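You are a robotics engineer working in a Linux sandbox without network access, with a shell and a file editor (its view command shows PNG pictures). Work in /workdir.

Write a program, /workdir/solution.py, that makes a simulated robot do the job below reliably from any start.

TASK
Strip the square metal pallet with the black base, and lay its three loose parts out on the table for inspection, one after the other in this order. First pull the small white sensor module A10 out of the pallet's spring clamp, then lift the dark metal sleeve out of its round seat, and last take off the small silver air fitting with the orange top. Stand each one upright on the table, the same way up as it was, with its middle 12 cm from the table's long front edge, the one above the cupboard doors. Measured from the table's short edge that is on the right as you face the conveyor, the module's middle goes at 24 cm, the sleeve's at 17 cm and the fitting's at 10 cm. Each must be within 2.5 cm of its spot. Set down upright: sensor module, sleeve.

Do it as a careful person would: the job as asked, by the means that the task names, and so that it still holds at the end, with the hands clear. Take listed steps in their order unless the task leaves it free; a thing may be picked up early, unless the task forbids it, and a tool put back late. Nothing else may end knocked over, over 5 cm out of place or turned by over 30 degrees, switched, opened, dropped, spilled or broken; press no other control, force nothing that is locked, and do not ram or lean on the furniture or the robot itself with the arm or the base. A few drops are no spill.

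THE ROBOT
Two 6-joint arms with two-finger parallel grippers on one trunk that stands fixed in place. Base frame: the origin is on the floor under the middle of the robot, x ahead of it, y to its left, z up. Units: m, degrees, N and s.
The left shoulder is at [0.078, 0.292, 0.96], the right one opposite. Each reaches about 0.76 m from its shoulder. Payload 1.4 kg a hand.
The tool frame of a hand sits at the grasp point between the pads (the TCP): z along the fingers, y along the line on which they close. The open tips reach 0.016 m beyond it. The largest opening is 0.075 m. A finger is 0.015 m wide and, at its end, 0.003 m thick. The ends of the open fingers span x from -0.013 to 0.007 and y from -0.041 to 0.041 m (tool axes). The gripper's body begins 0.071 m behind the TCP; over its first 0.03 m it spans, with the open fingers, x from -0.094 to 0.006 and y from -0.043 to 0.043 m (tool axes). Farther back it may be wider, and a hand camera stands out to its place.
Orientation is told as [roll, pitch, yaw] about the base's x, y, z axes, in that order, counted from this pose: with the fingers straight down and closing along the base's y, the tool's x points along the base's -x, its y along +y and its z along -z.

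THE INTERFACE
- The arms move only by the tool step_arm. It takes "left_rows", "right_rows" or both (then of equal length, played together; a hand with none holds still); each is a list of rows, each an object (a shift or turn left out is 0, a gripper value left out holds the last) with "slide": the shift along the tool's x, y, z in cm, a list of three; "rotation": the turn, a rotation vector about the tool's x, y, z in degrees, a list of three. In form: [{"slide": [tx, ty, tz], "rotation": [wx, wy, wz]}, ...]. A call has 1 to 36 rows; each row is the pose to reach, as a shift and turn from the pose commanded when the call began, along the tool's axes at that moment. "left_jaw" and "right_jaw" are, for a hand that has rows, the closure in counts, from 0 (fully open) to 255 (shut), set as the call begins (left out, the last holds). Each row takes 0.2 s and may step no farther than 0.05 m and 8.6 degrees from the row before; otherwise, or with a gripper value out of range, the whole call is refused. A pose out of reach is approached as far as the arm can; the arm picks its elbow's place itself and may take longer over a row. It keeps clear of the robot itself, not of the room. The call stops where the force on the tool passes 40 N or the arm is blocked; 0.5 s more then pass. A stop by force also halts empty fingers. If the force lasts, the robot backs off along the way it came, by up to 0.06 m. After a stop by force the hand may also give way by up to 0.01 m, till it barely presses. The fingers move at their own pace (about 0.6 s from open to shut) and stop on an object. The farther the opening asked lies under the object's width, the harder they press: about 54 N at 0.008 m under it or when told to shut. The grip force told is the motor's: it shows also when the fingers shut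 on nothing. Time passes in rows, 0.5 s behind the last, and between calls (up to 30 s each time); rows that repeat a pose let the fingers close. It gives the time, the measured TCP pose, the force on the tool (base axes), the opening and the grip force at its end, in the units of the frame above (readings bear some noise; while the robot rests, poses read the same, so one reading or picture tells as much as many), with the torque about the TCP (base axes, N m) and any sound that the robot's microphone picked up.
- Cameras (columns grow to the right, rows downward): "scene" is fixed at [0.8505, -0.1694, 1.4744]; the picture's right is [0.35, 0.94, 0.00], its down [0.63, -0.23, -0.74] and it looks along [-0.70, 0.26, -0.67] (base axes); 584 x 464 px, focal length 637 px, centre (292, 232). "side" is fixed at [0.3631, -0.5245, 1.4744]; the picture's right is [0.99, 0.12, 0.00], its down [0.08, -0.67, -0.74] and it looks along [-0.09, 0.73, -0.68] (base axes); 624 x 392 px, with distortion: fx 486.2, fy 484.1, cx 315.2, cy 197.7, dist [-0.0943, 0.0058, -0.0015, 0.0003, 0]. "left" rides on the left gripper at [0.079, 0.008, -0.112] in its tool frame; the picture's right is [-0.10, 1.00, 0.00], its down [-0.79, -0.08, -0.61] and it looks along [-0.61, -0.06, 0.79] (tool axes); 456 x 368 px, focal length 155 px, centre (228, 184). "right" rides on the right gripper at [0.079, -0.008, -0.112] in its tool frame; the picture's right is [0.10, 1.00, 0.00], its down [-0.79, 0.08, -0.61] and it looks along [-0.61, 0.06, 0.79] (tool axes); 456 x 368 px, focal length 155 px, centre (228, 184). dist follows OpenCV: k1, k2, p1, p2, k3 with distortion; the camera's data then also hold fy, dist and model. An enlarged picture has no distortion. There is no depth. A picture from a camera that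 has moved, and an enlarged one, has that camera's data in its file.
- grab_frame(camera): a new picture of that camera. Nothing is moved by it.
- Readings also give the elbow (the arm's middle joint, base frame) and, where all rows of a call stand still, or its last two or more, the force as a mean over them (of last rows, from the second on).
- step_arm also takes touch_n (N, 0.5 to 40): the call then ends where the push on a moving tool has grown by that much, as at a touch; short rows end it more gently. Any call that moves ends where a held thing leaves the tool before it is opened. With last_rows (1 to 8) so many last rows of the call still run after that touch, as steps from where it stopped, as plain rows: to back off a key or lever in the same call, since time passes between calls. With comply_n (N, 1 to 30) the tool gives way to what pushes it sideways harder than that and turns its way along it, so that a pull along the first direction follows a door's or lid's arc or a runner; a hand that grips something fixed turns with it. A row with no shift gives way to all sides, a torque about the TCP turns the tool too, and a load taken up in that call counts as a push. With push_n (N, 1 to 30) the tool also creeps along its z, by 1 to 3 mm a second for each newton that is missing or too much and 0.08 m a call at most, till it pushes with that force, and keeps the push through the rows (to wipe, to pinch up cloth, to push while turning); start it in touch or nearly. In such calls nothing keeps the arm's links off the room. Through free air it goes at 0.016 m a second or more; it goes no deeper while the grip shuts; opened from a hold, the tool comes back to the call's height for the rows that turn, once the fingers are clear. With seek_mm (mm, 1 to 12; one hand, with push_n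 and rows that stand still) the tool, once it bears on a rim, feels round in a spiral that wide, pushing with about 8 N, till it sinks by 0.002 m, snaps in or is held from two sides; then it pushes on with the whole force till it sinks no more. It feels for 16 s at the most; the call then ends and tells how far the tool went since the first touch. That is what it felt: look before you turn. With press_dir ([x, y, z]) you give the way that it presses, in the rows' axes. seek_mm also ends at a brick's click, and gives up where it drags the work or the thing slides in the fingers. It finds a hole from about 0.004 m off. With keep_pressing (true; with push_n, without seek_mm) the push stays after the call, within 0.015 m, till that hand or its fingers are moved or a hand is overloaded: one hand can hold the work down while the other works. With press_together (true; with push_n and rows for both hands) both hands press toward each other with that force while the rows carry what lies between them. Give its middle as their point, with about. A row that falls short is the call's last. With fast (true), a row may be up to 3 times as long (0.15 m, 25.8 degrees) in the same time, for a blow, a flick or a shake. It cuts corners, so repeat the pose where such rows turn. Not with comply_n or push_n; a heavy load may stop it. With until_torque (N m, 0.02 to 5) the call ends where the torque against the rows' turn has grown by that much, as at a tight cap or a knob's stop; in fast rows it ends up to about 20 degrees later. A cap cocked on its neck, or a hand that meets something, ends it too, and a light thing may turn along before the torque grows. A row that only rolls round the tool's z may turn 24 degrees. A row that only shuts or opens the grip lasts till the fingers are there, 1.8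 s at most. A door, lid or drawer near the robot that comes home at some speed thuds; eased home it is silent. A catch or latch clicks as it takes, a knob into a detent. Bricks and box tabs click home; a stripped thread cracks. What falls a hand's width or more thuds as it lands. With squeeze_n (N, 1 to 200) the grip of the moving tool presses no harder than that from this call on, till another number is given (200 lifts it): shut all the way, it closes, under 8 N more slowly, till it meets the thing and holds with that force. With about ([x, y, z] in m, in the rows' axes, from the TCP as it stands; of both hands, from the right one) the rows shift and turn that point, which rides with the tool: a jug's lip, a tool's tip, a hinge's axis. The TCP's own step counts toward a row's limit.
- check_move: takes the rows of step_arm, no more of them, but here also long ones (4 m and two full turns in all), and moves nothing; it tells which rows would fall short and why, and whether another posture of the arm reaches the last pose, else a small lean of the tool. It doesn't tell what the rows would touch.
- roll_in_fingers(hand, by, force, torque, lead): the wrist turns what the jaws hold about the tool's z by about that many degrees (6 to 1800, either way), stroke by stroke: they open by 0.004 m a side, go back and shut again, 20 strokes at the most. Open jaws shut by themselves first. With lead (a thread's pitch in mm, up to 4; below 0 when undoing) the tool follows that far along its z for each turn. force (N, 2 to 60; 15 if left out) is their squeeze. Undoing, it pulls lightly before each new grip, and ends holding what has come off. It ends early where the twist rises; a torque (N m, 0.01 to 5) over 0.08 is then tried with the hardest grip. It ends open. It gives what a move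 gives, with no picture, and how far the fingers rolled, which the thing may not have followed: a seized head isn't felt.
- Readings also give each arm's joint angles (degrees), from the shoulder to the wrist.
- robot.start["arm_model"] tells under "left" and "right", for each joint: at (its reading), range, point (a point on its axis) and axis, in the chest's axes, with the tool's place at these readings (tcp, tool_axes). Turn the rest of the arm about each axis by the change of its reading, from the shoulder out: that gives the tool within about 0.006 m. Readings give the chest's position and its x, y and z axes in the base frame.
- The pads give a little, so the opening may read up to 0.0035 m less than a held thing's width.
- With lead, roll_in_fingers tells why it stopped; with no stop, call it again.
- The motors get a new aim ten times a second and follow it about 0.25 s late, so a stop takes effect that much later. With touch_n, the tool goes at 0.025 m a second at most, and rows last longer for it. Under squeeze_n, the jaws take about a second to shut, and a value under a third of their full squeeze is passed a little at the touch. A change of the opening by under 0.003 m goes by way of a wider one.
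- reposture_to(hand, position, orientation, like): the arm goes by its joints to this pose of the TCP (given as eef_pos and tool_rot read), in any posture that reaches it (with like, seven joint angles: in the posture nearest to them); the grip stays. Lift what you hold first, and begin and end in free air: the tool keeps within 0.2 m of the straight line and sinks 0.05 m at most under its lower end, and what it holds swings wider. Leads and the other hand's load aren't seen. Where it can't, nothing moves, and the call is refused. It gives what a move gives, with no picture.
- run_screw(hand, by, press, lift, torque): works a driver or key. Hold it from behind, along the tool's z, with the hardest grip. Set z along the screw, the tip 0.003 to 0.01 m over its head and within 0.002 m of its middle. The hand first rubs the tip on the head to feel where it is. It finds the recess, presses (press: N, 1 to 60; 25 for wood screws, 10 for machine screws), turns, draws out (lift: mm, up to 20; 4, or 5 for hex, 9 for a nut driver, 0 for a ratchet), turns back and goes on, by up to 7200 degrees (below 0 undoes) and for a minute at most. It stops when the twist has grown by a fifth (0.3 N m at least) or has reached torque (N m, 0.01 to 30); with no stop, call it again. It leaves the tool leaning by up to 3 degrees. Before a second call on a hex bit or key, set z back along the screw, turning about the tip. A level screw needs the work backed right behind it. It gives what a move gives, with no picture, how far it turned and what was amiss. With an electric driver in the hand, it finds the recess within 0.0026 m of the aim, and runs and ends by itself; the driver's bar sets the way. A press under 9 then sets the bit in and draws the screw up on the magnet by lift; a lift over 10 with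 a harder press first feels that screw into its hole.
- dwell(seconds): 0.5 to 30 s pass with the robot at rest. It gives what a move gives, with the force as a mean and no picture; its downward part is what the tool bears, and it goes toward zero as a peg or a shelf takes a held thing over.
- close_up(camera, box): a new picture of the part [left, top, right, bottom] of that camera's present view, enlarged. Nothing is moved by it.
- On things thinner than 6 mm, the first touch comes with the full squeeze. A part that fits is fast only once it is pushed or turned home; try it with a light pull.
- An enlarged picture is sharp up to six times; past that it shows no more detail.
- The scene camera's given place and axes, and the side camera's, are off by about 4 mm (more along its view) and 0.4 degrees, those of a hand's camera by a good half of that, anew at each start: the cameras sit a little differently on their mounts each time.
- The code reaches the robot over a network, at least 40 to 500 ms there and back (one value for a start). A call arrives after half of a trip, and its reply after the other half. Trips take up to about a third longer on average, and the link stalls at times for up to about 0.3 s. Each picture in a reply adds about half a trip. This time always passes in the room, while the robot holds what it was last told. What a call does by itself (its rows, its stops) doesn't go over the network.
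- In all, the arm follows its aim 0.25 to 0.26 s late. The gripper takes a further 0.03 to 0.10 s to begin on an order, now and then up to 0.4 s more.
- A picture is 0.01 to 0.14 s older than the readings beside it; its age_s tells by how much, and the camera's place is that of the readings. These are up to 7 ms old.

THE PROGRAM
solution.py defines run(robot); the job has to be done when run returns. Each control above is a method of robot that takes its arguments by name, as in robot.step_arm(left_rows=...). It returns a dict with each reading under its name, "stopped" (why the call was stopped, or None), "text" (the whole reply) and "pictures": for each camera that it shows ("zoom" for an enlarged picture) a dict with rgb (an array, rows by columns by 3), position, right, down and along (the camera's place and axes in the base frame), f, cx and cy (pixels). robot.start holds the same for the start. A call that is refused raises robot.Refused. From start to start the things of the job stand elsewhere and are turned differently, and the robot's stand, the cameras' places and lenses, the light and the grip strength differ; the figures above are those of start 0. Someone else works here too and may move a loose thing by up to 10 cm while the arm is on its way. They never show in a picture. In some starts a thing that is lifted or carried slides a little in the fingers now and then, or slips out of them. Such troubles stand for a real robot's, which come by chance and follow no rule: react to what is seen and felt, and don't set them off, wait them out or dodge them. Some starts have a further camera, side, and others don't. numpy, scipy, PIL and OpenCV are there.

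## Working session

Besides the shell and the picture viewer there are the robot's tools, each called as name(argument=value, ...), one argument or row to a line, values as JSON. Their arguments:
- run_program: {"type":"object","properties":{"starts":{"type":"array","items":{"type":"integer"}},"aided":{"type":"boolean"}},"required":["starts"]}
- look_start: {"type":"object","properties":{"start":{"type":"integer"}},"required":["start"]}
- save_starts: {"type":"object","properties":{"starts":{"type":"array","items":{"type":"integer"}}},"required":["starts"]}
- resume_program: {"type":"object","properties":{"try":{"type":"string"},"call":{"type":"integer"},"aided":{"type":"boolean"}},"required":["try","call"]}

Start 0 reads:
time_s: 0.0
left_eef_pos: [0.2751, 0.1918, 1.0339]
left_tool_rot: [-0.6, -1.1, -0.1]
left_wrist_force: [-0.3, 1.0, -0.6]
left_moment: [0.02, 0.0, 0.0]
left_opening: 0.075
left_grasp_force: 0.0
left_joint angles: [22.6, 1.8, 0.0, 90.2, 86.7, 89.9, 22.5]
left_elbow: [0.0859, 0.2888, 1.2239]
right_eef_pos: [0.3165, -0.1085, 0.9842]
right_tool_rot: [-0.1, -0.5, 0.2]
right_wrist_force: [-1.5, 0.6, 0.1]
right_moment: [0.01, -0.04, -0.01]
right_opening: 0.075
right_grasp_force: 0.1
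right_joint angles: [32.7, 18.4, 0.0, 82.1, 79.2, 90.4, 32.5]
right_elbow: [0.1468, -0.2441, 1.211]
chest position: [-0.0001, -0.0, 0.9599]
chest axes: [[1.0, -0.0002, 0.0], [0.0002, 1.0, 0.0], [0.0, 0.0, 1.0]]
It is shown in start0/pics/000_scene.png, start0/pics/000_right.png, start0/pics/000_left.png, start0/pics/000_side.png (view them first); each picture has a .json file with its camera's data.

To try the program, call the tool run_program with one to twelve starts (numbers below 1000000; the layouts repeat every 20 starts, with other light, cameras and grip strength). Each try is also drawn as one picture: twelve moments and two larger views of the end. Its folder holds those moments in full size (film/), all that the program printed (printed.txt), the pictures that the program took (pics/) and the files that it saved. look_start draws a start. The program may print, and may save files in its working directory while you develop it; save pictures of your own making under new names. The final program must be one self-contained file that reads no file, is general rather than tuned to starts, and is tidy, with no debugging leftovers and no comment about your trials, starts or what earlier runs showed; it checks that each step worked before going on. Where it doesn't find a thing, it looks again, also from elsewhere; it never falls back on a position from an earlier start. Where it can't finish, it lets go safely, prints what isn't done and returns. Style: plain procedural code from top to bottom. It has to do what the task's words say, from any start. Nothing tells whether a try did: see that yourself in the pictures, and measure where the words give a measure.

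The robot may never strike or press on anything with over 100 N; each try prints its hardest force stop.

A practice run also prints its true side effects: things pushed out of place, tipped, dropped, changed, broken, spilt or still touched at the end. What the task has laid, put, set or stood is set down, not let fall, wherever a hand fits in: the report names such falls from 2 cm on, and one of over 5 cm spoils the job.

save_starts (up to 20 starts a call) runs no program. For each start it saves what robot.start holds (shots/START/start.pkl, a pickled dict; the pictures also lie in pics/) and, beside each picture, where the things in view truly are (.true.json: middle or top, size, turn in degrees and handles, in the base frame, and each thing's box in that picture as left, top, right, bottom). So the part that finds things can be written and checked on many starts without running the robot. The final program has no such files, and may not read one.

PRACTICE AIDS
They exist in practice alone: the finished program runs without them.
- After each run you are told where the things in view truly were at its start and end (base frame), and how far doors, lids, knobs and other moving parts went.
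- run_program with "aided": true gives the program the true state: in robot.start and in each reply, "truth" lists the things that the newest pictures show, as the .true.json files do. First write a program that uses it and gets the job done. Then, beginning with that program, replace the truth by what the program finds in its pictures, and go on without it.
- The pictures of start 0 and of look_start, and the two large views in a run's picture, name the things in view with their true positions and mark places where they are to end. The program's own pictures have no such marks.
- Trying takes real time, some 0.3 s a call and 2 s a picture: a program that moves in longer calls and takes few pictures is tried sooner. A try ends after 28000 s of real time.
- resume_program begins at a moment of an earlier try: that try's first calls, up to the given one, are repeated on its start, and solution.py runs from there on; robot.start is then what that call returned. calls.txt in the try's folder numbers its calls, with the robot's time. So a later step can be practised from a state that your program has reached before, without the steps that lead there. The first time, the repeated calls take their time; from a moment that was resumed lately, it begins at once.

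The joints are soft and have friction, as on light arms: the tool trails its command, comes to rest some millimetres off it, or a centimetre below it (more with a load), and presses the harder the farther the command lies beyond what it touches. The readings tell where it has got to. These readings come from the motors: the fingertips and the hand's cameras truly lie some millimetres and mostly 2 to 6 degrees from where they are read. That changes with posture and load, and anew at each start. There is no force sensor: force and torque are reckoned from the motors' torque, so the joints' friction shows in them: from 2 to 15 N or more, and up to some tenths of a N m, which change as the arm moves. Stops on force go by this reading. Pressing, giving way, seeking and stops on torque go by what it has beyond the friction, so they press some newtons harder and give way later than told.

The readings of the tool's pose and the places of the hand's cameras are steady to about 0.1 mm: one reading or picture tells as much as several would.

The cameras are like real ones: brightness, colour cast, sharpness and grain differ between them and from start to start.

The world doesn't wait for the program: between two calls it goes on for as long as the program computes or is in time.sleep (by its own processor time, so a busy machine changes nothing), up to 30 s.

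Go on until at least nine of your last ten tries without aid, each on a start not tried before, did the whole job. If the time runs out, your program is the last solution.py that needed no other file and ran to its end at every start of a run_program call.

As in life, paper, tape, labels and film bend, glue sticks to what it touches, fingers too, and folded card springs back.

```bash
cd /workdir; ls -laR . | head -50; cat start0/pics/*.json; nproc; free -g; python3 -c "import numpy, scipy, cv2, PIL; print(numpy.__version__, scipy.__version__, cv2.__version__, PIL.__version__)"; pip list 2>/dev/null
```

```text
.:
total 16
drwxr-xr-x  4 agent agent 4096 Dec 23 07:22 .
drwxr-xr-x 22 root  root  4096 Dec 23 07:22 ..
drwxr-xr-x  2 agent agent 4096 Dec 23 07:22 pics
drwxr-xr-x  3 agent agent 4096 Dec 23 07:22 start0

./pics:
total 8
drwxr-xr-x 2 agent agent 4096 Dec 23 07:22 .
drwxr-xr-x 4 agent agent 4096 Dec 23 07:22 ..

./start0:
total 12
drwxr-xr-x 3 agent agent 4096 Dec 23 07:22 .
drwxr-xr-x 4 agent agent 4096 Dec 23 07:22 ..
drwxr-xr-x 2 agent agent 4096 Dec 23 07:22 pics

./start0/pics:
total 1260
drwxr-xr-x 2 agent agent   4096 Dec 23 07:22 .
drwxr-xr-x 3 agent agent   4096 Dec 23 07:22 ..
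-rw-r--r-- 1 agent agent    200 Jan  1  1970 000_left.json
-rw-r--r-- 1 agent agent 254420 Jan  1  1970 000_left.png
-rw-r--r-- 1 agent agent    198 Jan  1  1970 000_right.json
-rw-r--r-- 1 agent agent 272928 Jan  1  1970 000_right.png
-rw-r--r-- 1 agent agent    198 Jan  1  1970 000_scene.json
-rw-r--r-- 1 agent agent 320370 Jan  1  1970 000_scene.png
-rw-r--r-- 1 agent agent    274 Jan  1  1970 000_side.json
-rw-r--r-- 1 agent agent 409522 Jan  1  1970 000_side.png
{"position": [0.1944, 0.2001, 1.1438], "right": [0.1017, 0.9948, -0.0086], "down": [0.7742, -0.0738, 0.6286], "along": [0.6247, -0.0706, -0.7777], "f": 154.6, "cx": 228.0, "cy": 184.0, "age_s": 0.091}{"position": [0.2365, -0.1166, 1.0962], "right": [-0.0985, 0.9951, -0.0026], "down": [0.7814, 0.0789, 0.619], "along": [0.6162, 0.059, -0.7854], "f": 154.6, "cx": 228.0, "cy": 184.0, "age_s": 0.089}{"position": [0.8505, -0.1694, 1.4744], "right": [0.3452, 0.9385, 0.0], "down": [0.6294, -0.2315, -0.7418], "along": [-0.6962, 0.2561, -0.6706], "f": 637.4, "cx": 292.0, "cy": 232.0, "age_s": 0.107}{"position": [0.3631, -0.5245, 1.4744], "right": [0.9925, 0.122, 0.0], "down": [0.0826, -0.6725, -0.7355], "along": [-0.0897, 0.73, -0.6775], "f": 486.2, "cx": 315.2, "cy": 197.7, "fy": 484.1, "dist": [-0.0943, 0.0058, -0.0015, 0.0003, 0], "model": "radial", "age_s": 0.092}2
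               total        used        free      shared  buff/cache   available
Mem:               3           0           3           0           0           3
Swap:              0           0           0
2.3.5 1.16.1 4.12.0 12.3.0
```

View /workdir/start0/pics/000_scene.png

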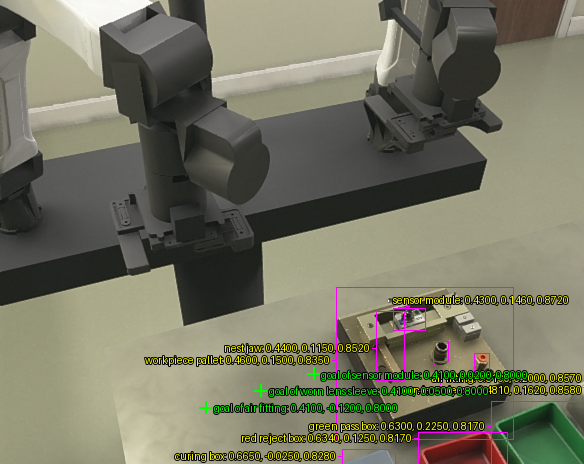

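View /workdir/start0/pics/000_right.png

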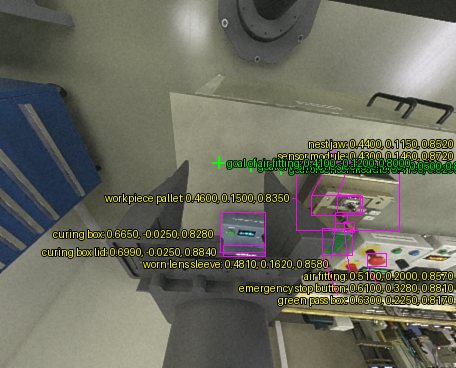

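View /workdir/start0/pics/000_left.png

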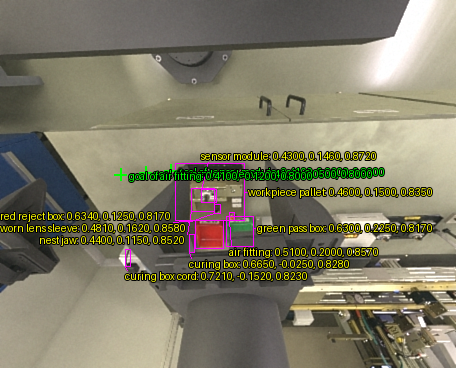

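View /workdir/start0/pics/000_side.png

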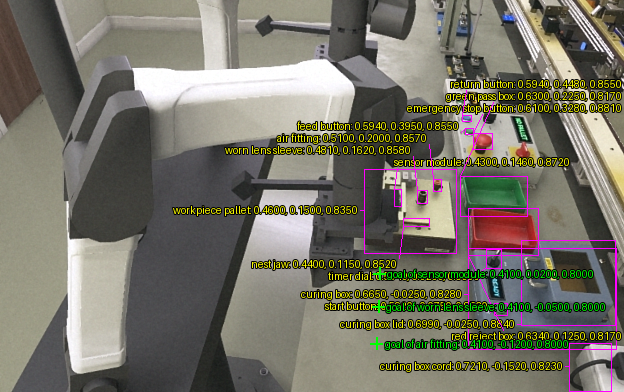

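save_starts(
  starts=[0,1,2,3,4,5,6,7,8,9,10,11,12,13,14,15,16,17,18,19],
)

```text
shots/0: start.pkl, pics/000_scene.true.json, pics/000_right.true.json, pics/000_left.true.json, pics/000_side.true.json
shots/1: start.pkl, pics/000_scene.true.json, pics/000_right.true.json, pics/000_left.true.json, pics/000_side.true.json
shots/2: start.pkl, pics/000_scene.true.json, pics/000_right.true.json, pics/000_left.true.json, pics/000_side.true.json
shots/3: start.pkl, pics/000_scene.true.json, pics/000_right.true.json, pics/000_left.true.json, pics/000_side.true.json
shots/4: start.pkl, pics/000_scene.true.json, pics/000_right.true.json, pics/000_left.true.json, pics/000_side.true.json
shots/5: start.pkl, pics/000_scene.true.json, pics/000_right.true.json, pics/000_left.true.json, pics/000_side.true.json
shots/6: start.pkl, pics/000_scene.true.json, pics/000_right.true.json, pics/000_left.true.json, pics/000_side.true.json
shots/7: start.pkl, pics/000_scene.true.json, pics/000_right.true.json, pics/000_left.true.json, pics/000_side.true.json
shots/8: start.pkl, pics/000_scene.true.json, pics/000_right.true.json, pics/000_left.true.json, pics/000_side.true.json
shots/9: start.pkl, pics/000_scene.true.json, pics/000_right.true.json, pics/000_left.true.json, pics/000_side.true.json
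shots/10: start.pkl, pics/000_scene.true.json, pics/000_right.true.json, pics/000_left.true.json, pics/000_side.true.json
shots/11: start.pkl, pics/000_scene.true.json, pics/000_right.true.json, pics/000_left.true.json, pics/000_side.true.json
shots/12: start.pkl, pics/000_scene.true.json, pics/000_right.true.json, pics/000_left.true.json, pics/000_side.true.json
shots/13: start.pkl, pics/000_scene.true.json, pics/000_right.true.json, pics/000_left.true.json, pics/000_side.true.json
shots/14: start.pkl, pics/000_scene.true.json, pics/000_right.true.json, pics/000_left.true.json, pics/000_side.true.json
shots/15: start.pkl, pics/000_scene.true.json, pics/000_right.true.json, pics/000_left.true.json, pics/000_side.true.json
shots/16: start.pkl, pics/000_scene.true.json, pics/000_right.true.json, pics/000_left.true.json, pics/000_side.true.json
shots/17: start.pkl, pics/000_scene.true.json, pics/000_right.true.json, pics/000_left.true.json, pics/000_side.true.json
shots/18: start.pkl, pics/000_scene.true.json, pics/000_right.true.json, pics/000_left.true.json, pics/000_side.true.json
shots/19: start.pkl, pics/000_scene.true.json, pics/000_right.true.json, pics/000_left.true.json, pics/000_side.true.json
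```

```bash
cd /workdir; ls shots/0 shots/0/pics; cat shots/0/pics/000_scene.true.json; echo; cat shots/0/pics/000_side.true.json; echo; python3 -c "
import pickle
s=pickle.load(open('shots/0/start.pkl','rb'))
for k,v in s.items():
    if k=='pictures':
        for c,p in v.items(): print(c,{a:(b if a!='rgb' else b.shape) for a,b in p.items()})
    else: print(k,repr(v))
"
```

```text
shots/0:
pics
start.pkl

shots/0/pics:
000_left.json
000_left.png
000_left.true.json
000_right.json
000_right.png
000_right.true.json
000_scene.json
000_scene.png
000_scene.true.json
000_side.json
000_side.png
000_side.true.json
{"time_s": 0.0, "things": [{"name": "sensor module", "centre": [0.43, 0.146, 0.872], "size": [0.034, 0.022, 0.027], "yaw": -90.0, "tilt": 0, "foot_top_z": [0.859, 0.886], "box": [393, 308, 425, 330]}, {"name": "machine table front strip", "top": [0.418, 0.9, 0.8], "size": [2.16, 0.24], "yaw": -90.0}, {"name": "worn lens sleeve", "centre": [0.481, 0.162, 0.858], "size": [0.015, 0.014, 0.023], "yaw": -90.0, "tilt": 0, "foot_top_z": [0.847, 0.87], "box": [433, 341, 448, 361]}, {"name": "air fitting", "centre": [0.51, 0.2, 0.857], "size": [0.015, 0.013, 0.021], "yaw": -90.0, "tilt": 0, "foot_top_z": [0.847, 0.868], "box": [474, 353, 489, 371]}, {"name": "nest jaw", "centre": [0.44, 0.115, 0.852], "moves": "slides", "axis": [-1.0, 0.0, 0.0], "now": 0.0004, "shut_open": [0.0, 0.006], "box": [376, 311, 404, 380]}, {"name": "workpiece pallet", "centre": [0.46, 0.15, 0.835], "size": [0.16, 0.16, 0.07], "yaw": -90.0, "tilt": 0, "foot_top_z": [0.8, 0.87], "box": [336, 287, 513, 439]}, {"name": "start button", "centre": [0.592, -0.075, 0.853], "handles": [[0.592, -0.075, 0.857]], "moves": "slides", "axis": [0.0, 0.0, -1.0], "now": -0.0, "shut_open": [0.0, 0.003]}, {"name": "timer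 dial", "centre": [0.594, 0.02, 0.859], "handles": [[0.594, 0.02, 0.865]], "moves": "turns", "axis": [0.0, 0.0, -1.0], "pivot": [0.594, 0.02, 0.85], "now": -60.0, "shut_open": [-60.0, 60.0]}, {"name": "curing box", "centre": [0.665, -0.025, 0.828], "size": [0.15, 0.2, 0.057], "yaw": -90.0, "tilt": 0, "foot_top_z": [0.8, 0.857], "box": [342, 449, 395, 464]}, {"name": "emergency stop button", "centre": [0.61, 0.328, 0.881], "handles": [[0.61, 0.328, 0.883]], "moves": "slides", "axis": [0.0, 0.0, -1.0], "now": 0.0, "shut_open": [0.0, 0.007]}, {"name": "curing box lid", "centre": [0.699, -0.025, 0.884], "handles": [[0.633, -0.025, 0.888]], "moves": "turns", "axis": [0.0, 1.0, 0.0], "pivot": [0.751, 0.9, 0.854], "now": -0.0, "shut_open": [0.0, 105.0]}, {"name": "feed button", "centre": [0.594, 0.395, 0.855], "handles": [[0.594, 0.395, 0.859]], "moves": "slides", "axis": [0.0, 0.0, -1.0], "now": -0.0, "shut_open": [0.0, 0.003]}, {"name": "green pass box", "centre": [0.63, 0.225, 0.817], "size": [0.084, 0.115, 0.034], "yaw": -88.0, "tilt": 0, "foot_top_z": [0.8, 0.834], "box": [491, 401, 584, 464]}, {"name": "red reject box", "centre": [0.634, 0.125, 0.817], "size": [0.084, 0.115, 0.034], "yaw": -93.0, "tilt": 0, "foot_top_z": [0.8, 0.834], "box": [418, 432, 507, 464]}, {"name": "curing box cord", "centre": [0.721, -0.152, 0.823], "corners": [[0.754, -0.15, 0.8], [0.74, -0.1, 0.812], [0.69, -0.165, 0.83], [0.717, -0.17, 0.8]], "top_z": 0.875}, {"name": "return button", "centre": [0.594, 0.448, 0.855], "handles": [[0.594, 0.448, 0.859]], "moves": "slides", "axis": [0.0, 0.0, -1.0], "now": -0.0, "shut_open": [0.0, 0.003]}]}
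{"time_s": 0.0, "things": [{"name": "sensor module", "centre": [0.43, 0.146, 0.872], "size": [0.034, 0.022, 0.027], "yaw": -90.0, "tilt": 0, "foot_top_z": [0.859, 0.886], "box": [394, 189, 401, 206]}, {"name": "machine table front strip", "top": [0.418, 0.9, 0.8], "size": [2.16, 0.24], "yaw": -90.0}, {"name": "worn lens sleeve", "centre": [0.481, 0.162, 0.858], "size": [0.015, 0.014, 0.023], "yaw": -90.0, "tilt": 0, "foot_top_z": [0.847, 0.87], "box": [417, 190, 427, 203]}, {"name": "air fitting", "centre": [0.51, 0.2, 0.857], "size": [0.015, 0.013, 0.021], "yaw": -90.0, "tilt": 0, "foot_top_z": [0.847, 0.868], "box": [433, 179, 441, 191]}, {"name": "nest jaw", "centre": [0.44, 0.115, 0.852], "moves": "slides", "axis": [-1.0, 0.0, 0.0], "now": 0.0004, "shut_open": [0.0, 0.006], "box": [403, 218, 429, 226]}, {"name": "workpiece pallet", "centre": [0.46, 0.15, 0.835], "size": [0.16, 0.16, 0.07], "yaw": -90.0, "tilt": 0, "foot_top_z": [0.8, 0.87], "box": [364, 169, 456, 253]}, {"name": "start button", "centre": [0.592, -0.075, 0.853], "handles": [[0.592, -0.075, 0.857]], "moves": "slides", "axis": [0.0, 0.0, -1.0], "now": -0.0, "shut_open": [0.0, 0.003], "box": [494, 303, 507, 315]}, {"name": "timer dial", "centre": [0.594, 0.02, 0.859], "handles": [[0.594, 0.02, 0.865]], "moves": "turns", "axis": [0.0, 0.0, -1.0], "pivot": [0.594, 0.02, 0.85], "now": -60.0, "shut_open": [-60.0, 60.0], "box": [486, 249, 501, 268]}, {"name": "curing box", "centre": [0.665, -0.025, 0.828], "size": [0.15, 0.2, 0.057], "yaw": -90.0, "tilt": 0, "foot_top_z": [0.8, 0.857], "box": [468, 248, 616, 349]}, {"name": "emergency stop button", "centre": [0.61, 0.328, 0.881], "handles": [[0.61, 0.328, 0.883]], "moves": "slides", "axis": [0.0, 0.0, -1.0], "now": 0.0, "shut_open": [0.0, 0.007], "box": [473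, 133, 492, 149]}, {"name": "curing box lid", "centre": [0.699, -0.025, 0.884], "handles": [[0.633, -0.025, 0.888]], "moves": "turns", "axis": [0.0, 1.0, 0.0], "pivot": [0.751, 0.9, 0.854], "now": -0.0, "shut_open": [0.0, 105.0], "box": [521, 240, 615, 325]}, {"name": "feed button", "centre": [0.594, 0.395, 0.855], "handles": [[0.594, 0.395, 0.859]], "moves": "slides", "axis": [0.0, 0.0, -1.0], "now": -0.0, "shut_open": [0.0, 0.003], "box": [465, 128, 473, 134]}, {"name": "green pass box", "centre": [0.63, 0.225, 0.817], "size": [0.084, 0.115, 0.034], "yaw": -88.0, "tilt": 0, "foot_top_z": [0.8, 0.834], "box": [460, 176, 527, 216]}, {"name": "red reject box", "centre": [0.634, 0.125, 0.817], "size": [0.084, 0.115, 0.034], "yaw": -93.0, "tilt": 0, "foot_top_z": [0.8, 0.834], "box": [468, 208, 538, 255]}, {"name": "curing box cord", "centre": [0.721, -0.152, 0.823], "corners": [[0.754, -0.15, 0.8], [0.74, -0.1, 0.812], [0.69, -0.165, 0.83], [0.717, -0.17, 0.8]], "top_z": 0.875, "box": [569, 343, 611, 391]}, {"name": "return button", "centre": [0.594, 0.448, 0.855], "handles": [[0.594, 0.448, 0.859]], "moves": "slides", "axis": [0.0, 0.0, -1.0], "now": -0.0, "shut_open": [0.0, 0.003], "box": [462, 115, 471, 121]}]}
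stopped None
text 'time_s: 0.0\nleft_eef_pos: [0.2751, 0.1918, 1.0339]\nleft_tool_rot: [-0.6, -1.1, -0.1]\nleft_wrist_force: [-0.3, 1.0, -0.6]\nleft_moment: [0.02, 0.0, 0.0]\nleft_opening: 0.075\nleft_grasp_force: 0.0\nleft_joint angles: [22.6, 1.8, 0.0, 90.2, 86.7, 89.9, 22.5]\nleft_elbow: [0.0859, 0.2888, 1.2239]\nright_eef_pos: [0.3165, -0.1085, 0.9842]\nright_tool_rot: [-0.1, -0.5, 0.2]\nright_wrist_force: [-1.5, 0.6, 0.1]\nright_moment: [0.01, -0.04, -0.01]\nright_opening: 0.075\nright_grasp_force: 0.1\nright_joint angles: [32.7, 18.4, 0.0, 82.1, 79.2, 90.4, 32.5]\nright_elbow: [0.1468, -0.2441, 1.211]\nchest position: [-0.0001, -0.0, 0.9599]\nchest axes: [[1.0, -0.0002, 0.0], [0.0002, 1.0, 0.0], [0.0, 0.0, 1.0]]'
time_s 0.0
left_eef_pos [0.2751, 0.1918, 1.0339]
left_tool_rot [-0.6, -1.1, -0.1]
left_wrist_force [-0.3, 1.0, -0.6]
left_moment [0.02, 0.0, 0.0]
left_opening 0.075
left_grasp_force 0.0
left_joint angles [22.6, 1.8, 0.0, 90.2, 86.7, 89.9, 22.5]
left_elbow [0.0859, 0.2888, 1.2239]
right_eef_pos [0.3165, -0.1085, 0.9842]
right_tool_rot [-0.1, -0.5, 0.2]
right_wrist_force [-1.5, 0.6, 0.1]
right_moment [0.01, -0.04, -0.01]
right_opening 0.075
right_grasp_force 0.1
right_joint angles [32.7, 18.4, 0.0, 82.1, 79.2, 90.4, 32.5]
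right_elbow [0.1468, -0.2441, 1.211]
chest position [-0.0001, -0.0, 0.9599]
chest axes [[1.0, -0.0002, 0.0], [0.0002, 1.0, 0.0], [0.0, 0.0, 1.0]]
scene {'position': array([ 0.8505, -0.1694,  1.4744]), 'right': array([0.3452, 0.9385, 0.    ]), 'down': array([ 0.6294, -0.2315, -0.7418]), 'along': array([-0.6962,  0.2561, -0.6706]), 'f': 637.4, 'cx': 292.0, 'cy': 232.0, 'age_s': 0.107, 'rgb': (464, 584, 3)}
right {'position': array([ 0.2365, -0.1166,  1.0962]), 'right': array([-0.0985,  0.9951, -0.0026]), 'down': array([0.7814, 0.0789, 0.619 ]), 'along': array([ 0.6162,  0.059 , -0.7854]), 'f': 154.6, 'cx': 228.0, 'cy': 184.0, 'age_s': 0.089, 'rgb': (368, 456, 3)}
left {'position': array([0.1944, 0.2001, 1.1438]), 'right': array([ 0.1017,  0.9948, -0.0086]), 'down': array([ 0.7742, -0.0738,  0.6286]), 'along': array([ 0.6247, -0.0706, -0.7777]), 'f': 154.6, 'cx': 228.0, 'cy': 184.0, 'age_s': 0.091, 'rgb': (368, 456, 3)}
side {'position': array([ 0.3631, -0.5245,  1.4744]), 'right': array([0.9925, 0.122 , 0.    ]), 'down': array([ 0.0826, -0.6725, -0.7355]), 'along': array([-0.0897,  0.73  , -0.6775]), 'f': 486.2, 'cx': 315.2, 'cy': 197.7, 'fy': 484.1, 'dist': array([-0.0943,  0.0058, -0.0015,  0.0003,  0.    ]), 'model': 'radial', 'age_s': 0.092, 'rgb': (392, 624, 3)}
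arm_model {'left': {'at': [22.58, 1.83, 0.0, 90.24, 86.67, 89.85, 22.47], 'range': [[-148.0, 173.0], [-88.0, 118.0], [0.0, 0.0], [2.0, 175.0], [-88.0, 88.0], [2.0, 178.0], [-118.0, 118.0]], 'point': [[0.06, 0.3, -0.0409], [0.0785, 0.2923, 0.0], [0.0785, 0.2923, 0.0], [0.0863, 0.2891, 0.2639], [0.3143, 0.1942, 0.315], [0.3523, 0.1784, 0.2418], [0.3165, 0.1932, 0.2057]], 'axis': [[0.0, 0.0, -1.0], [0.384, 0.9233, 0.0], [0.0, 0.0, 0.0], [0.384, 0.9233, 0.0], [0.384, 0.9233, 0.0], [0.9231, -0.3839, 0.022], [-0.0193, 0.0108, 0.9998]], 'slides': [False, False, False, False, False, False, False], 'tcp': [0.2751, 0.1919, 0.0739], 'tool_axes': [[-0.9998, 0.0018, -0.0193], [0.002, 0.9999, -0.0108], [0.0193, -0.0108, -0.9998]]}, 'right': {'at': [32.68, 18.39, 0.0, 82.1, 79.17, 90.36, 32.49], 'range': [[-148.0, 173.0], [-88.0, 118.0], [0.0, 0.0], [2.0, 175.0], [-88.0, 88.0], [2.0, 178.0], [-118.0, 118.0]], 'point': [[0.06, -0.3, -0.0409], [0.0768, -0.2892, 0.0], [0.0768, -0.2892, 0.0], [0.1469, -0.2442, 0.2505], [0.3589, -0.1082, 0.2649], [0.3925, -0.0867, 0.1912], [0.3595, -0.1081, 0.1556]], 'axis': [[0.0, 0.0, 1.0], [-0.54, 0.8417, 0.0], [0.0, 0.0, 0.0], [-0.54, 0.8417, 0.0], [-0.54, 0.8417, 0.0], [-0.8416, -0.54, -0.0059], [0.0084, -0.0021, -1.0]], 'slides': [False, False, False, False, False, False, False], 'tcp': [0.3166, -0.1085, 0.0243], 'tool_axes': [[-1.0, -0.0034, -0.0084], [-0.0034, 1.0, -0.0021], [0.0084, -0.0021, -1.0]]}}
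```

```bash
cd /workdir; cat > tab.py <<'E'
import pickle, json, numpy as np
for i in range(20):
    s=pickle.load(open(f'shots/{i}/start.pkl','rb'))
    T={}
    for c in s['pictures']:
        for t in json.load(open(f'shots/{i}/pics/000_{c}.true.json'))['things']:
            T.setdefault(t['name'],t)
    print('---',i,list(s['pictures']), s['left_eef_pos'],s['right_eef_pos'],s['chest position'], s['pictures']['scene']['position'], s['pictures']['scene']['f'],s['pictures']['scene']['rgb'].shape, s['pictures']['left']['f'],s['pictures']['left']['rgb'].shape)
    for n in ['machine table front strip','workpiece pallet','sensor module','worn lens sleeve','air fitting','nest jaw','red reject box','curing box']:
        if n in T:
            t=T[n]; print('   ',n,t.get('centre',t.get('top')),t.get('size'),t.get('yaw'),t.get('axis',''),t.get('now',''))
    print('   ',[n for n in T if n not in ['machine table front strip','workpiece pallet','sensor module','worn lens sleeve','air fitting','nest jaw','red reject box','curing box','start button','timer dial','emergency stop button','curing box lid','feed button','green pass box','curing box cord','return button']])
E
python3 tab.py
python3 - <<'E'
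from PIL import Image
for c in ['scene','left','right','side']:
    ims=[Image.open(f'/workdir/shots/{i}/pics/000_{c}.png') for i in range(20)]
    w,h=400,320
    M=Image.new('RGB',(w*5,h*4))
    for i,im in enumerate(ims): M.paste(im.resize((w,h)),((i%5)*w,(i//5)*h))
    M.save(f'/workdir/m_{c}.png')
E
```

```text
--- 0 ['scene', 'right', 'left', 'side'] [0.2751, 0.1918, 1.0339] [0.3165, -0.1085, 0.9842] [-0.0001, -0.0, 0.9599] [ 0.8505 -0.1694  1.4744] 637.4 (464, 584, 3) 154.6 (368, 456, 3)
    machine table front strip [0.418, 0.9, 0.8] [2.16, 0.24] -90.0  
    workpiece pallet [0.46, 0.15, 0.835] [0.16, 0.16, 0.07] -90.0  
    sensor module [0.43, 0.146, 0.872] [0.034, 0.022, 0.027] -90.0  
    worn lens sleeve [0.481, 0.162, 0.858] [0.015, 0.014, 0.023] -90.0  
    air fitting [0.51, 0.2, 0.857] [0.015, 0.013, 0.021] -90.0  
    nest jaw [0.44, 0.115, 0.852] None None [-1.0, 0.0, 0.0] 0.0004
    red reject box [0.634, 0.125, 0.817] [0.084, 0.115, 0.034] -93.0  
    curing box [0.665, -0.025, 0.828] [0.15, 0.2, 0.057] -90.0  
    []
--- 1 ['scene', 'right', 'left', 'side'] [0.2589, 0.4664, 0.9831] [0.3144, -0.1085, 0.9838] [-0.0, -0.0001, 0.9601] [0.7305 0.4135 1.6639] 637.4 (464, 584, 3) 154.6 (368, 456, 3)
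    machine table front strip [0.418, 0.85, 0.8] [2.16, 0.24] -90.0  
    workpiece pallet [0.46, 0.1, 0.835] [0.16, 0.16, 0.07] -90.0  
    sensor module [0.43, 0.096, 0.872] [0.034, 0.022, 0.027] -90.0  
    worn lens sleeve [0.481, 0.112, 0.858] [0.015, 0.014, 0.023] -90.0  
    air fitting [0.51, 0.15, 0.857] [0.015, 0.013, 0.021] -90.0  
    nest jaw [0.44, 0.065, 0.852] None None [-1.0, 0.0, 0.0] 0.0004
    red reject box [0.634, 0.075, 0.817] [0.084, 0.115, 0.034] -93.0  
    curing box [0.665, -0.075, 0.828] [0.15, 0.2, 0.057] -90.0  
    ['test button', 'store button', 'trim dial']
--- 2 ['scene', 'right', 'left', 'side'] [0.2876, 0.1685, 1.022] [0.2468, -0.1142, 1.03] [-0.0001, 0.0, 0.96] [0.8426 0.1678 1.4092] 637.4 (464, 584, 3) 154.6 (368, 456, 3)
    machine table front strip [0.368, 0.85, 0.8] [2.16, 0.24] -90.0  
    workpiece pallet [0.41, 0.1, 0.835] [0.16, 0.16, 0.07] -90.0  
    sensor module [0.38, 0.096, 0.872] [0.034, 0.022, 0.027] -90.0  
    worn lens sleeve [0.431, 0.112, 0.858] [0.015, 0.014, 0.023] -90.0  
    air fitting [0.46, 0.15, 0.857] [0.015, 0.013, 0.021] -90.0  
    nest jaw [0.39, 0.065, 0.852] None None [-1.0, 0.0, 0.0] 0.0004
    red reject box [0.584, 0.075, 0.817] [0.084, 0.115, 0.034] -93.0  
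    curing box [0.615, -0.075, 0.828] [0.15, 0.2, 0.057] -90.0  
    ['main switch', 'nest switch']
--- 3 ['scene', 'right', 'left', 'side'] [0.3276, 0.2179, 0.9836] [0.2613, -0.0818, 0.984] [0.0, -0.0001, 0.96] [0.9473 0.1627 1.3625] 637.4 (464, 584, 3) 154.6 (368, 456, 3)
    machine table front strip [0.418, 0.9, 0.8] [2.16, 0.24] -90.0  
    workpiece pallet [0.46, 0.15, 0.835] [0.16, 0.16, 0.07] -90.0  
    sensor module [0.43, 0.146, 0.872] [0.034, 0.022, 0.027] -90.0  
    worn lens sleeve [0.481, 0.162, 0.858] [0.015, 0.014, 0.023] -90.0  
    air fitting [0.51, 0.2, 0.857] [0.015, 0.013, 0.021] -90.0  
    nest jaw [0.44, 0.115, 0.852] None None [-1.0, 0.0, 0.0] 0.0004
    red reject box [0.634, 0.125, 0.817] [0.084, 0.115, 0.034] -93.0  
    curing box [0.665, -0.025, 0.828] [0.15, 0.2, 0.057] -90.0  
    ['main switch', 'nest switch']
--- 4 ['scene', 'right', 'left', 'side'] [0.2592, 0.4668, 0.9825] [0.3129, -0.1179, 0.9841] [0.0002, -0.0001, 0.9598] [0.7337 0.6629 1.4919] 637.4 (464, 584, 3) 154.6 (368, 456, 3)
    machine table front strip [0.418, 0.85, 0.8] [2.16, 0.24] -90.0  
    workpiece pallet [0.46, 0.1, 0.835] [0.16, 0.16, 0.07] -90.0  
    sensor module [0.43, 0.096, 0.872] [0.034, 0.022, 0.027] -90.0  
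    worn lens sleeve [0.481, 0.112, 0.858] [0.015, 0.014, 0.023] -90.0  
    air fitting [0.51, 0.15, 0.857] [0.015, 0.013, 0.021] -90.0  
    nest jaw [0.44, 0.065, 0.852] None None [-1.0, 0.0, 0.0] 0.0004
    curing box [0.665, -0.075, 0.828] [0.15, 0.2, 0.057] -90.0  
    ['test button', 'trim dial', 'nest switch']
--- 5 ['scene', 'right', 'left', 'side'] [0.2963, 0.1491, 1.028] [0.3077, -0.1262, 0.984] [0.0001, 0.0, 0.9601] [ 0.6794 -0.2153  1.5639] 637.4 (464, 584, 3) 154.6 (368, 456, 3)
    workpiece pallet [0.41, 0.1, 0.835] [0.16, 0.16, 0.07] -90.0  
    sensor module [0.38, 0.096, 0.872] [0.034, 0.022, 0.027] -90.0  
    worn lens sleeve [0.431, 0.112, 0.858] [0.015, 0.014, 0.023] -90.0  
    air fitting [0.46, 0.15, 0.857] [0.015, 0.013, 0.021] -90.0  
    nest jaw [0.39, 0.065, 0.852] None None [-1.0, 0.0, 0.0] 0.0004
    red reject box [0.584, 0.075, 0.817] [0.084, 0.115, 0.034] -93.0  
    curing box [0.615, -0.075, 0.828] [0.15, 0.2, 0.057] -90.0  
    ['main switch']
--- 6 ['scene', 'right', 'left', 'side'] [0.3264, 0.217, 0.9841] [0.316, -0.1063, 0.9842] [0.0001, -0.0001, 0.9599] [ 0.7356 -0.5502  1.8118] 637.4 (464, 584, 3) 154.6 (368, 456, 3)
    machine table front strip [0.418, 0.9, 0.8] [2.16, 0.24] -90.0  
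    workpiece pallet [0.46, 0.15, 0.835] [0.16, 0.16, 0.07] -90.0  
    sensor module [0.43, 0.146, 0.872] [0.034, 0.022, 0.027] -90.0  
    worn lens sleeve [0.481, 0.162, 0.858] [0.015, 0.014, 0.023] -90.0  
    air fitting [0.51, 0.2, 0.857] [0.015, 0.013, 0.021] -90.0  
    nest jaw [0.44, 0.115, 0.852] None None [-1.0, 0.0, 0.0] 0.0004
    red reject box [0.634, 0.125, 0.817] [0.084, 0.115, 0.034] -93.0  
    curing box [0.665, -0.025, 0.828] [0.15, 0.2, 0.057] -90.0  
    ['main switch']
--- 7 ['scene', 'right', 'left', 'side'] [0.2927, 0.16, 1.0218] [0.3065, -0.1285, 0.9838] [-0.0, -0.0002, 0.9601] [0.9638 0.0168 1.3388] 637.4 (464, 584, 3) 154.6 (368, 456, 3)
    machine table front strip [0.418, 0.85, 0.8] [2.16, 0.24] -90.0  
    workpiece pallet [0.46, 0.1, 0.835] [0.16, 0.16, 0.07] -90.0  
    sensor module [0.43, 0.096, 0.872] [0.034, 0.022, 0.027] -90.0  
    worn lens sleeve [0.481, 0.112, 0.858] [0.015, 0.014, 0.023] -90.0  
    air fitting [0.51, 0.15, 0.857] [0.015, 0.013, 0.021] -90.0  
    nest jaw [0.44, 0.065, 0.852] None None [-1.0, 0.0, 0.0] 0.0004
    red reject box [0.634, 0.075, 0.817] [0.084, 0.115, 0.034] -93.0  
    curing box [0.665, -0.075, 0.828] [0.15, 0.2, 0.057] -90.0  
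    ['main switch']
--- 8 ['scene', 'right', 'left', 'side'] [0.2591, 0.4673, 0.9822] [0.3051, -0.1341, 0.9847] [0.0, -0.0, 0.9599] [0.7796 0.344  1.6299] 637.4 (464, 584, 3) 154.6 (368, 456, 3)
    machine table front strip [0.368, 0.85, 0.8] [2.16, 0.24] -90.0  
    workpiece pallet [0.41, 0.1, 0.835] [0.16, 0.16, 0.07] -90.0  
    sensor module [0.38, 0.096, 0.872] [0.034, 0.022, 0.027] -90.0  
    worn lens sleeve [0.431, 0.112, 0.858] [0.015, 0.014, 0.023] -90.0  
    air fitting [0.46, 0.15, 0.857] [0.015, 0.013, 0.021] -90.0  
    nest jaw [0.39, 0.065, 0.852] None None [-1.0, 0.0, 0.0] 0.0004
    red reject box [0.584, 0.075, 0.817] [0.084, 0.115, 0.034] -93.0  
    curing box [0.615, -0.075, 0.828] [0.15, 0.2, 0.057] -90.0  
    ['trim dial', 'nest switch']
--- 9 ['scene', 'right', 'left', 'side'] [0.2388, 0.4879, 0.9831] [0.267, -0.0593, 0.9839] [-0.0, 0.0, 0.9601] [0.828  0.6811 1.4211] 637.4 (464, 584, 3) 154.6 (368, 456, 3)
    machine table front strip [0.418, 0.9, 0.8] [2.16, 0.24] -90.0  
    workpiece pallet [0.46, 0.15, 0.835] [0.16, 0.16, 0.07] -90.0  
    sensor module [0.43, 0.146, 0.872] [0.034, 0.022, 0.027] -90.0  
    worn lens sleeve [0.481, 0.162, 0.858] [0.015, 0.014, 0.023] -90.0  
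    air fitting [0.51, 0.2, 0.857] [0.015, 0.013, 0.021] -90.0  
    nest jaw [0.44, 0.115, 0.852] None None [-1.0, 0.0, 0.0] 0.0004
    curing box [0.665, -0.025, 0.828] [0.15, 0.2, 0.057] -90.0  
    ['test button', 'store button', 'trim dial', 'nest switch']
--- 10 ['scene', 'right', 'left', 'side'] [0.3043, 0.1368, 0.9844] [0.3149, -0.1083, 0.984] [0.0, -0.0002, 0.9601] [ 0.8864 -0.2128  1.4151] 637.4 (464, 584, 3) 154.6 (368, 456, 3)
    workpiece pallet [0.46, 0.1, 0.835] [0.16, 0.16, 0.07] -90.0  
    sensor module [0.43, 0.096, 0.872] [0.034, 0.022, 0.027] -90.0  
    worn lens sleeve [0.481, 0.112, 0.858] [0.015, 0.014, 0.023] -90.0  
    air fitting [0.51, 0.15, 0.857] [0.015, 0.013, 0.021] -90.0  
    nest jaw [0.44, 0.065, 0.852] None None [-1.0, 0.0, 0.0] 0.0004
    red reject box [0.634, 0.075, 0.817] [0.084, 0.115, 0.034] -93.0  
    curing box [0.665, -0.075, 0.828] [0.15, 0.2, 0.057] -90.0  
    ['main switch']
--- 11 ['scene', 'right', 'left', 'side'] [0.2591, 0.4686, 0.9823] [0.3089, -0.1267, 0.9843] [0.0001, -0.0002, 0.96] [0.8816 0.5088 1.4436] 637.4 (464, 584, 3) 154.6 (368, 456, 3)
    machine table front strip [0.368, 0.85, 0.8] [2.16, 0.24] -90.0  
    workpiece pallet [0.41, 0.1, 0.835] [0.16, 0.16, 0.07] -90.0  
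    sensor module [0.38, 0.096, 0.872] [0.034, 0.022, 0.027] -90.0  
    worn lens sleeve [0.431, 0.112, 0.858] [0.015, 0.014, 0.023] -90.0  
    air fitting [0.46, 0.15, 0.857] [0.015, 0.013, 0.021] -90.0  
    nest jaw [0.39, 0.065, 0.852] None None [-1.0, 0.0, 0.0] 0.0004
    curing box [0.615, -0.075, 0.828] [0.15, 0.2, 0.057] -90.0  
    ['test button', 'store button', 'trim dial', 'nest switch']
--- 12 ['scene', 'right', 'left', 'side'] [0.2594, 0.4655, 1.028] [0.3137, -0.117, 0.984] [0.0002, 0.0001, 0.9601] [0.4627 0.6094 1.6484] 637.4 (464, 584, 3) 154.6 (368, 456, 3)
    machine table front strip [0.418, 0.85, 0.8] [2.16, 0.24] -90.0  
    workpiece pallet [0.46, 0.1, 0.835] [0.16, 0.16, 0.07] -90.0  
    sensor module [0.43, 0.096, 0.872] [0.034, 0.022, 0.027] -90.0  
    worn lens sleeve [0.481, 0.112, 0.858] [0.015, 0.014, 0.023] -90.0  
    air fitting [0.51, 0.15, 0.857] [0.015, 0.013, 0.021] -90.0  
    nest jaw [0.44, 0.065, 0.852] None None [-1.0, 0.0, 0.0] 0.0004
    red reject box [0.634, 0.075, 0.817] [0.084, 0.115, 0.034] -93.0  
    curing box [0.665, -0.075, 0.828] [0.15, 0.2, 0.057] -90.0  
    ['trim dial', 'nest switch']
--- 13 ['scene', 'right', 'left', 'side'] [0.2592, 0.469, 0.9824] [0.3023, -0.1425, 1.0222] [-0.0001, -0.0001, 0.9601] [0.7034 0.5833 1.5545] 637.4 (464, 584, 3) 154.6 (368, 456, 3)
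    machine table front strip [0.368, 0.85, 0.8] [2.16, 0.24] -90.0  
    workpiece pallet [0.41, 0.1, 0.835] [0.16, 0.16, 0.07] -90.0  
    sensor module [0.38, 0.096, 0.872] [0.034, 0.022, 0.027] -90.0  
    worn lens sleeve [0.431, 0.112, 0.858] [0.015, 0.014, 0.023] -90.0  
    air fitting [0.46, 0.15, 0.857] [0.015, 0.013, 0.021] -90.0  
    nest jaw [0.39, 0.065, 0.852] None None [-1.0, 0.0, 0.0] 0.0004
    curing box [0.615, -0.075, 0.828] [0.15, 0.2, 0.057] -90.0  
    ['test button', 'store button', 'trim dial', 'nest switch']
--- 14 ['scene', 'right', 'left', 'side'] [0.2584, 0.4668, 0.982] [0.3124, -0.1162, 0.9846] [0.0001, 0.0, 0.96] [0.9313 0.4548 1.4724] 586.2 (464, 584, 3) 154.6 (368, 456, 3)
    machine table front strip [0.418, 0.85, 0.8] [2.16, 0.24] -90.0  
    workpiece pallet [0.46, 0.1, 0.835] [0.16, 0.16, 0.07] -90.0  
    sensor module [0.43, 0.096, 0.872] [0.034, 0.022, 0.027] -90.0  
    worn lens sleeve [0.481, 0.112, 0.858] [0.015, 0.014, 0.023] -90.0  
    air fitting [0.51, 0.15, 0.857] [0.015, 0.013, 0.021] -90.0  
    nest jaw [0.44, 0.065, 0.852] None None [-1.0, 0.0, 0.0] 0.0004
    curing box [0.665, -0.075, 0.828] [0.15, 0.2, 0.057] -90.0  
    ['test button', 'store button', 'trim dial', 'nest switch']
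--- 15 ['scene', 'right', 'left', 'side'] [0.2538, 0.4637, 1.0328] [0.3079, -0.1258, 0.9837] [-0.0, -0.0001, 0.9601] [0.9252 0.0865 1.5239] 637.4 (464, 584, 3) 154.6 (368, 456, 3)
    machine table front strip [0.368, 0.85, 0.8] [2.16, 0.24] -90.0  
    workpiece pallet [0.41, 0.1, 0.835] [0.16, 0.16, 0.07] -90.0  
    sensor module [0.38, 0.096, 0.872] [0.034, 0.022, 0.027] -90.0  
    worn lens sleeve [0.431, 0.112, 0.858] [0.015, 0.014, 0.023] -90.0  
    air fitting [0.46, 0.15, 0.857] [0.015, 0.013, 0.021] -90.0  
    nest jaw [0.39, 0.065, 0.852] None None [-1.0, 0.0, 0.0] 0.0004
    red reject box [0.584, 0.075, 0.817] [0.084, 0.115, 0.034] -93.0  
    curing box [0.615, -0.075, 0.828] [0.15, 0.2, 0.057] -90.0  
    ['trim dial', 'nest switch', 'curing box plug']
--- 16 ['scene', 'right', 'left', 'side'] [0.2595, 0.4679, 0.9821] [0.3125, -0.1144, 0.9843] [-0.0, -0.0001, 0.96] [0.9524 0.2069 1.5445] 637.4 (464, 584, 3) 154.6 (368, 456, 3)
    machine table front strip [0.418, 0.85, 0.8] [2.16, 0.24] -90.0  
    workpiece pallet [0.46, 0.1, 0.835] [0.16, 0.16, 0.07] -90.0  
    sensor module [0.43, 0.096, 0.872] [0.034, 0.022, 0.027] -90.0  
    worn lens sleeve [0.481, 0.112, 0.858] [0.015, 0.014, 0.023] -90.0  
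    air fitting [0.51, 0.15, 0.857] [0.015, 0.013, 0.021] -90.0  
    nest jaw [0.44, 0.065, 0.852] None None [-1.0, 0.0, 0.0] 0.0004
    red reject box [0.634, 0.075, 0.817] [0.084, 0.115, 0.034] -93.0  
    curing box [0.665, -0.075, 0.828] [0.15, 0.2, 0.057] -90.0  
    ['nest switch']
--- 17 ['scene', 'right', 'left', 'side'] [0.298, 0.1464, 1.0221] [0.2533, -0.0983, 1.0311] [0.0, -0.0002, 0.9597] [0.8878 0.0049 1.3904] 637.4 (464, 584, 3) 154.6 (368, 456, 3)
    machine table front strip [0.368, 0.85, 0.8] [2.16, 0.24] -90.0  
    workpiece pallet [0.41, 0.1, 0.835] [0.16, 0.16, 0.07] -90.0  
    sensor module [0.38, 0.096, 0.872] [0.034, 0.022, 0.027] -90.0  
    worn lens sleeve [0.431, 0.112, 0.858] [0.015, 0.014, 0.023] -90.0  
    air fitting [0.46, 0.15, 0.857] [0.015, 0.013, 0.021] -90.0  
    nest jaw [0.39, 0.065, 0.852] None None [-1.0, 0.0, 0.0] 0.0004
    red reject box [0.584, 0.075, 0.817] [0.084, 0.115, 0.034] -93.0  
    curing box [0.615, -0.075, 0.828] [0.15, 0.2, 0.057] -90.0  
    ['main switch']
--- 18 ['scene', 'right', 'left', 'side'] [0.2587, 0.4675, 0.982] [0.2616, -0.0797, 0.9841] [-0.0, -0.0, 0.96] [1.0286 0.3776 1.3851] 572.3 (464, 584, 3) 154.6 (368, 456, 3)
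    machine table front strip [0.418, 0.85, 0.8] [2.16, 0.24] -90.0  
    workpiece pallet [0.46, 0.1, 0.835] [0.16, 0.16, 0.07] -90.0  
    sensor module [0.43, 0.096, 0.872] [0.034, 0.022, 0.027] -90.0  
    worn lens sleeve [0.481, 0.112, 0.858] [0.015, 0.014, 0.023] -90.0  
    air fitting [0.51, 0.15, 0.857] [0.015, 0.013, 0.021] -90.0  
    nest jaw [0.44, 0.065, 0.852] None None [-1.0, 0.0, 0.0] 0.0004
    curing box [0.665, -0.075, 0.828] [0.15, 0.2, 0.057] -90.0  
    ['test button', 'store button', 'trim dial', 'nest switch']
--- 19 ['scene', 'right', 'left', 'side'] [0.2585, 0.4675, 0.982] [0.299, -0.1471, 0.984] [0.0001, -0.0002, 0.9601] [0.0684 0.5707 1.6566] 526.1 (464, 584, 3) 154.6 (368, 456, 3)
    machine table front strip [0.368, 0.85, 0.8] [2.16, 0.24] -90.0  
    workpiece pallet [0.41, 0.1, 0.835] [0.16, 0.16, 0.07] -90.0  
    sensor module [0.38, 0.096, 0.872] [0.034, 0.022, 0.027] -90.0  
    worn lens sleeve [0.431, 0.112, 0.858] [0.015, 0.014, 0.023] -90.0  
    air fitting [0.46, 0.15, 0.857] [0.015, 0.013, 0.021] -90.0  
    nest jaw [0.39, 0.065, 0.852] None None [-1.0, 0.0, 0.0] 0.0004
    red reject box [0.584, 0.075, 0.817] [0.084, 0.115, 0.034] -93.0  
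    curing box [0.615, -0.075, 0.828] [0.15, 0.2, 0.057] -90.0  
    ['store button', 'nest switch']
```

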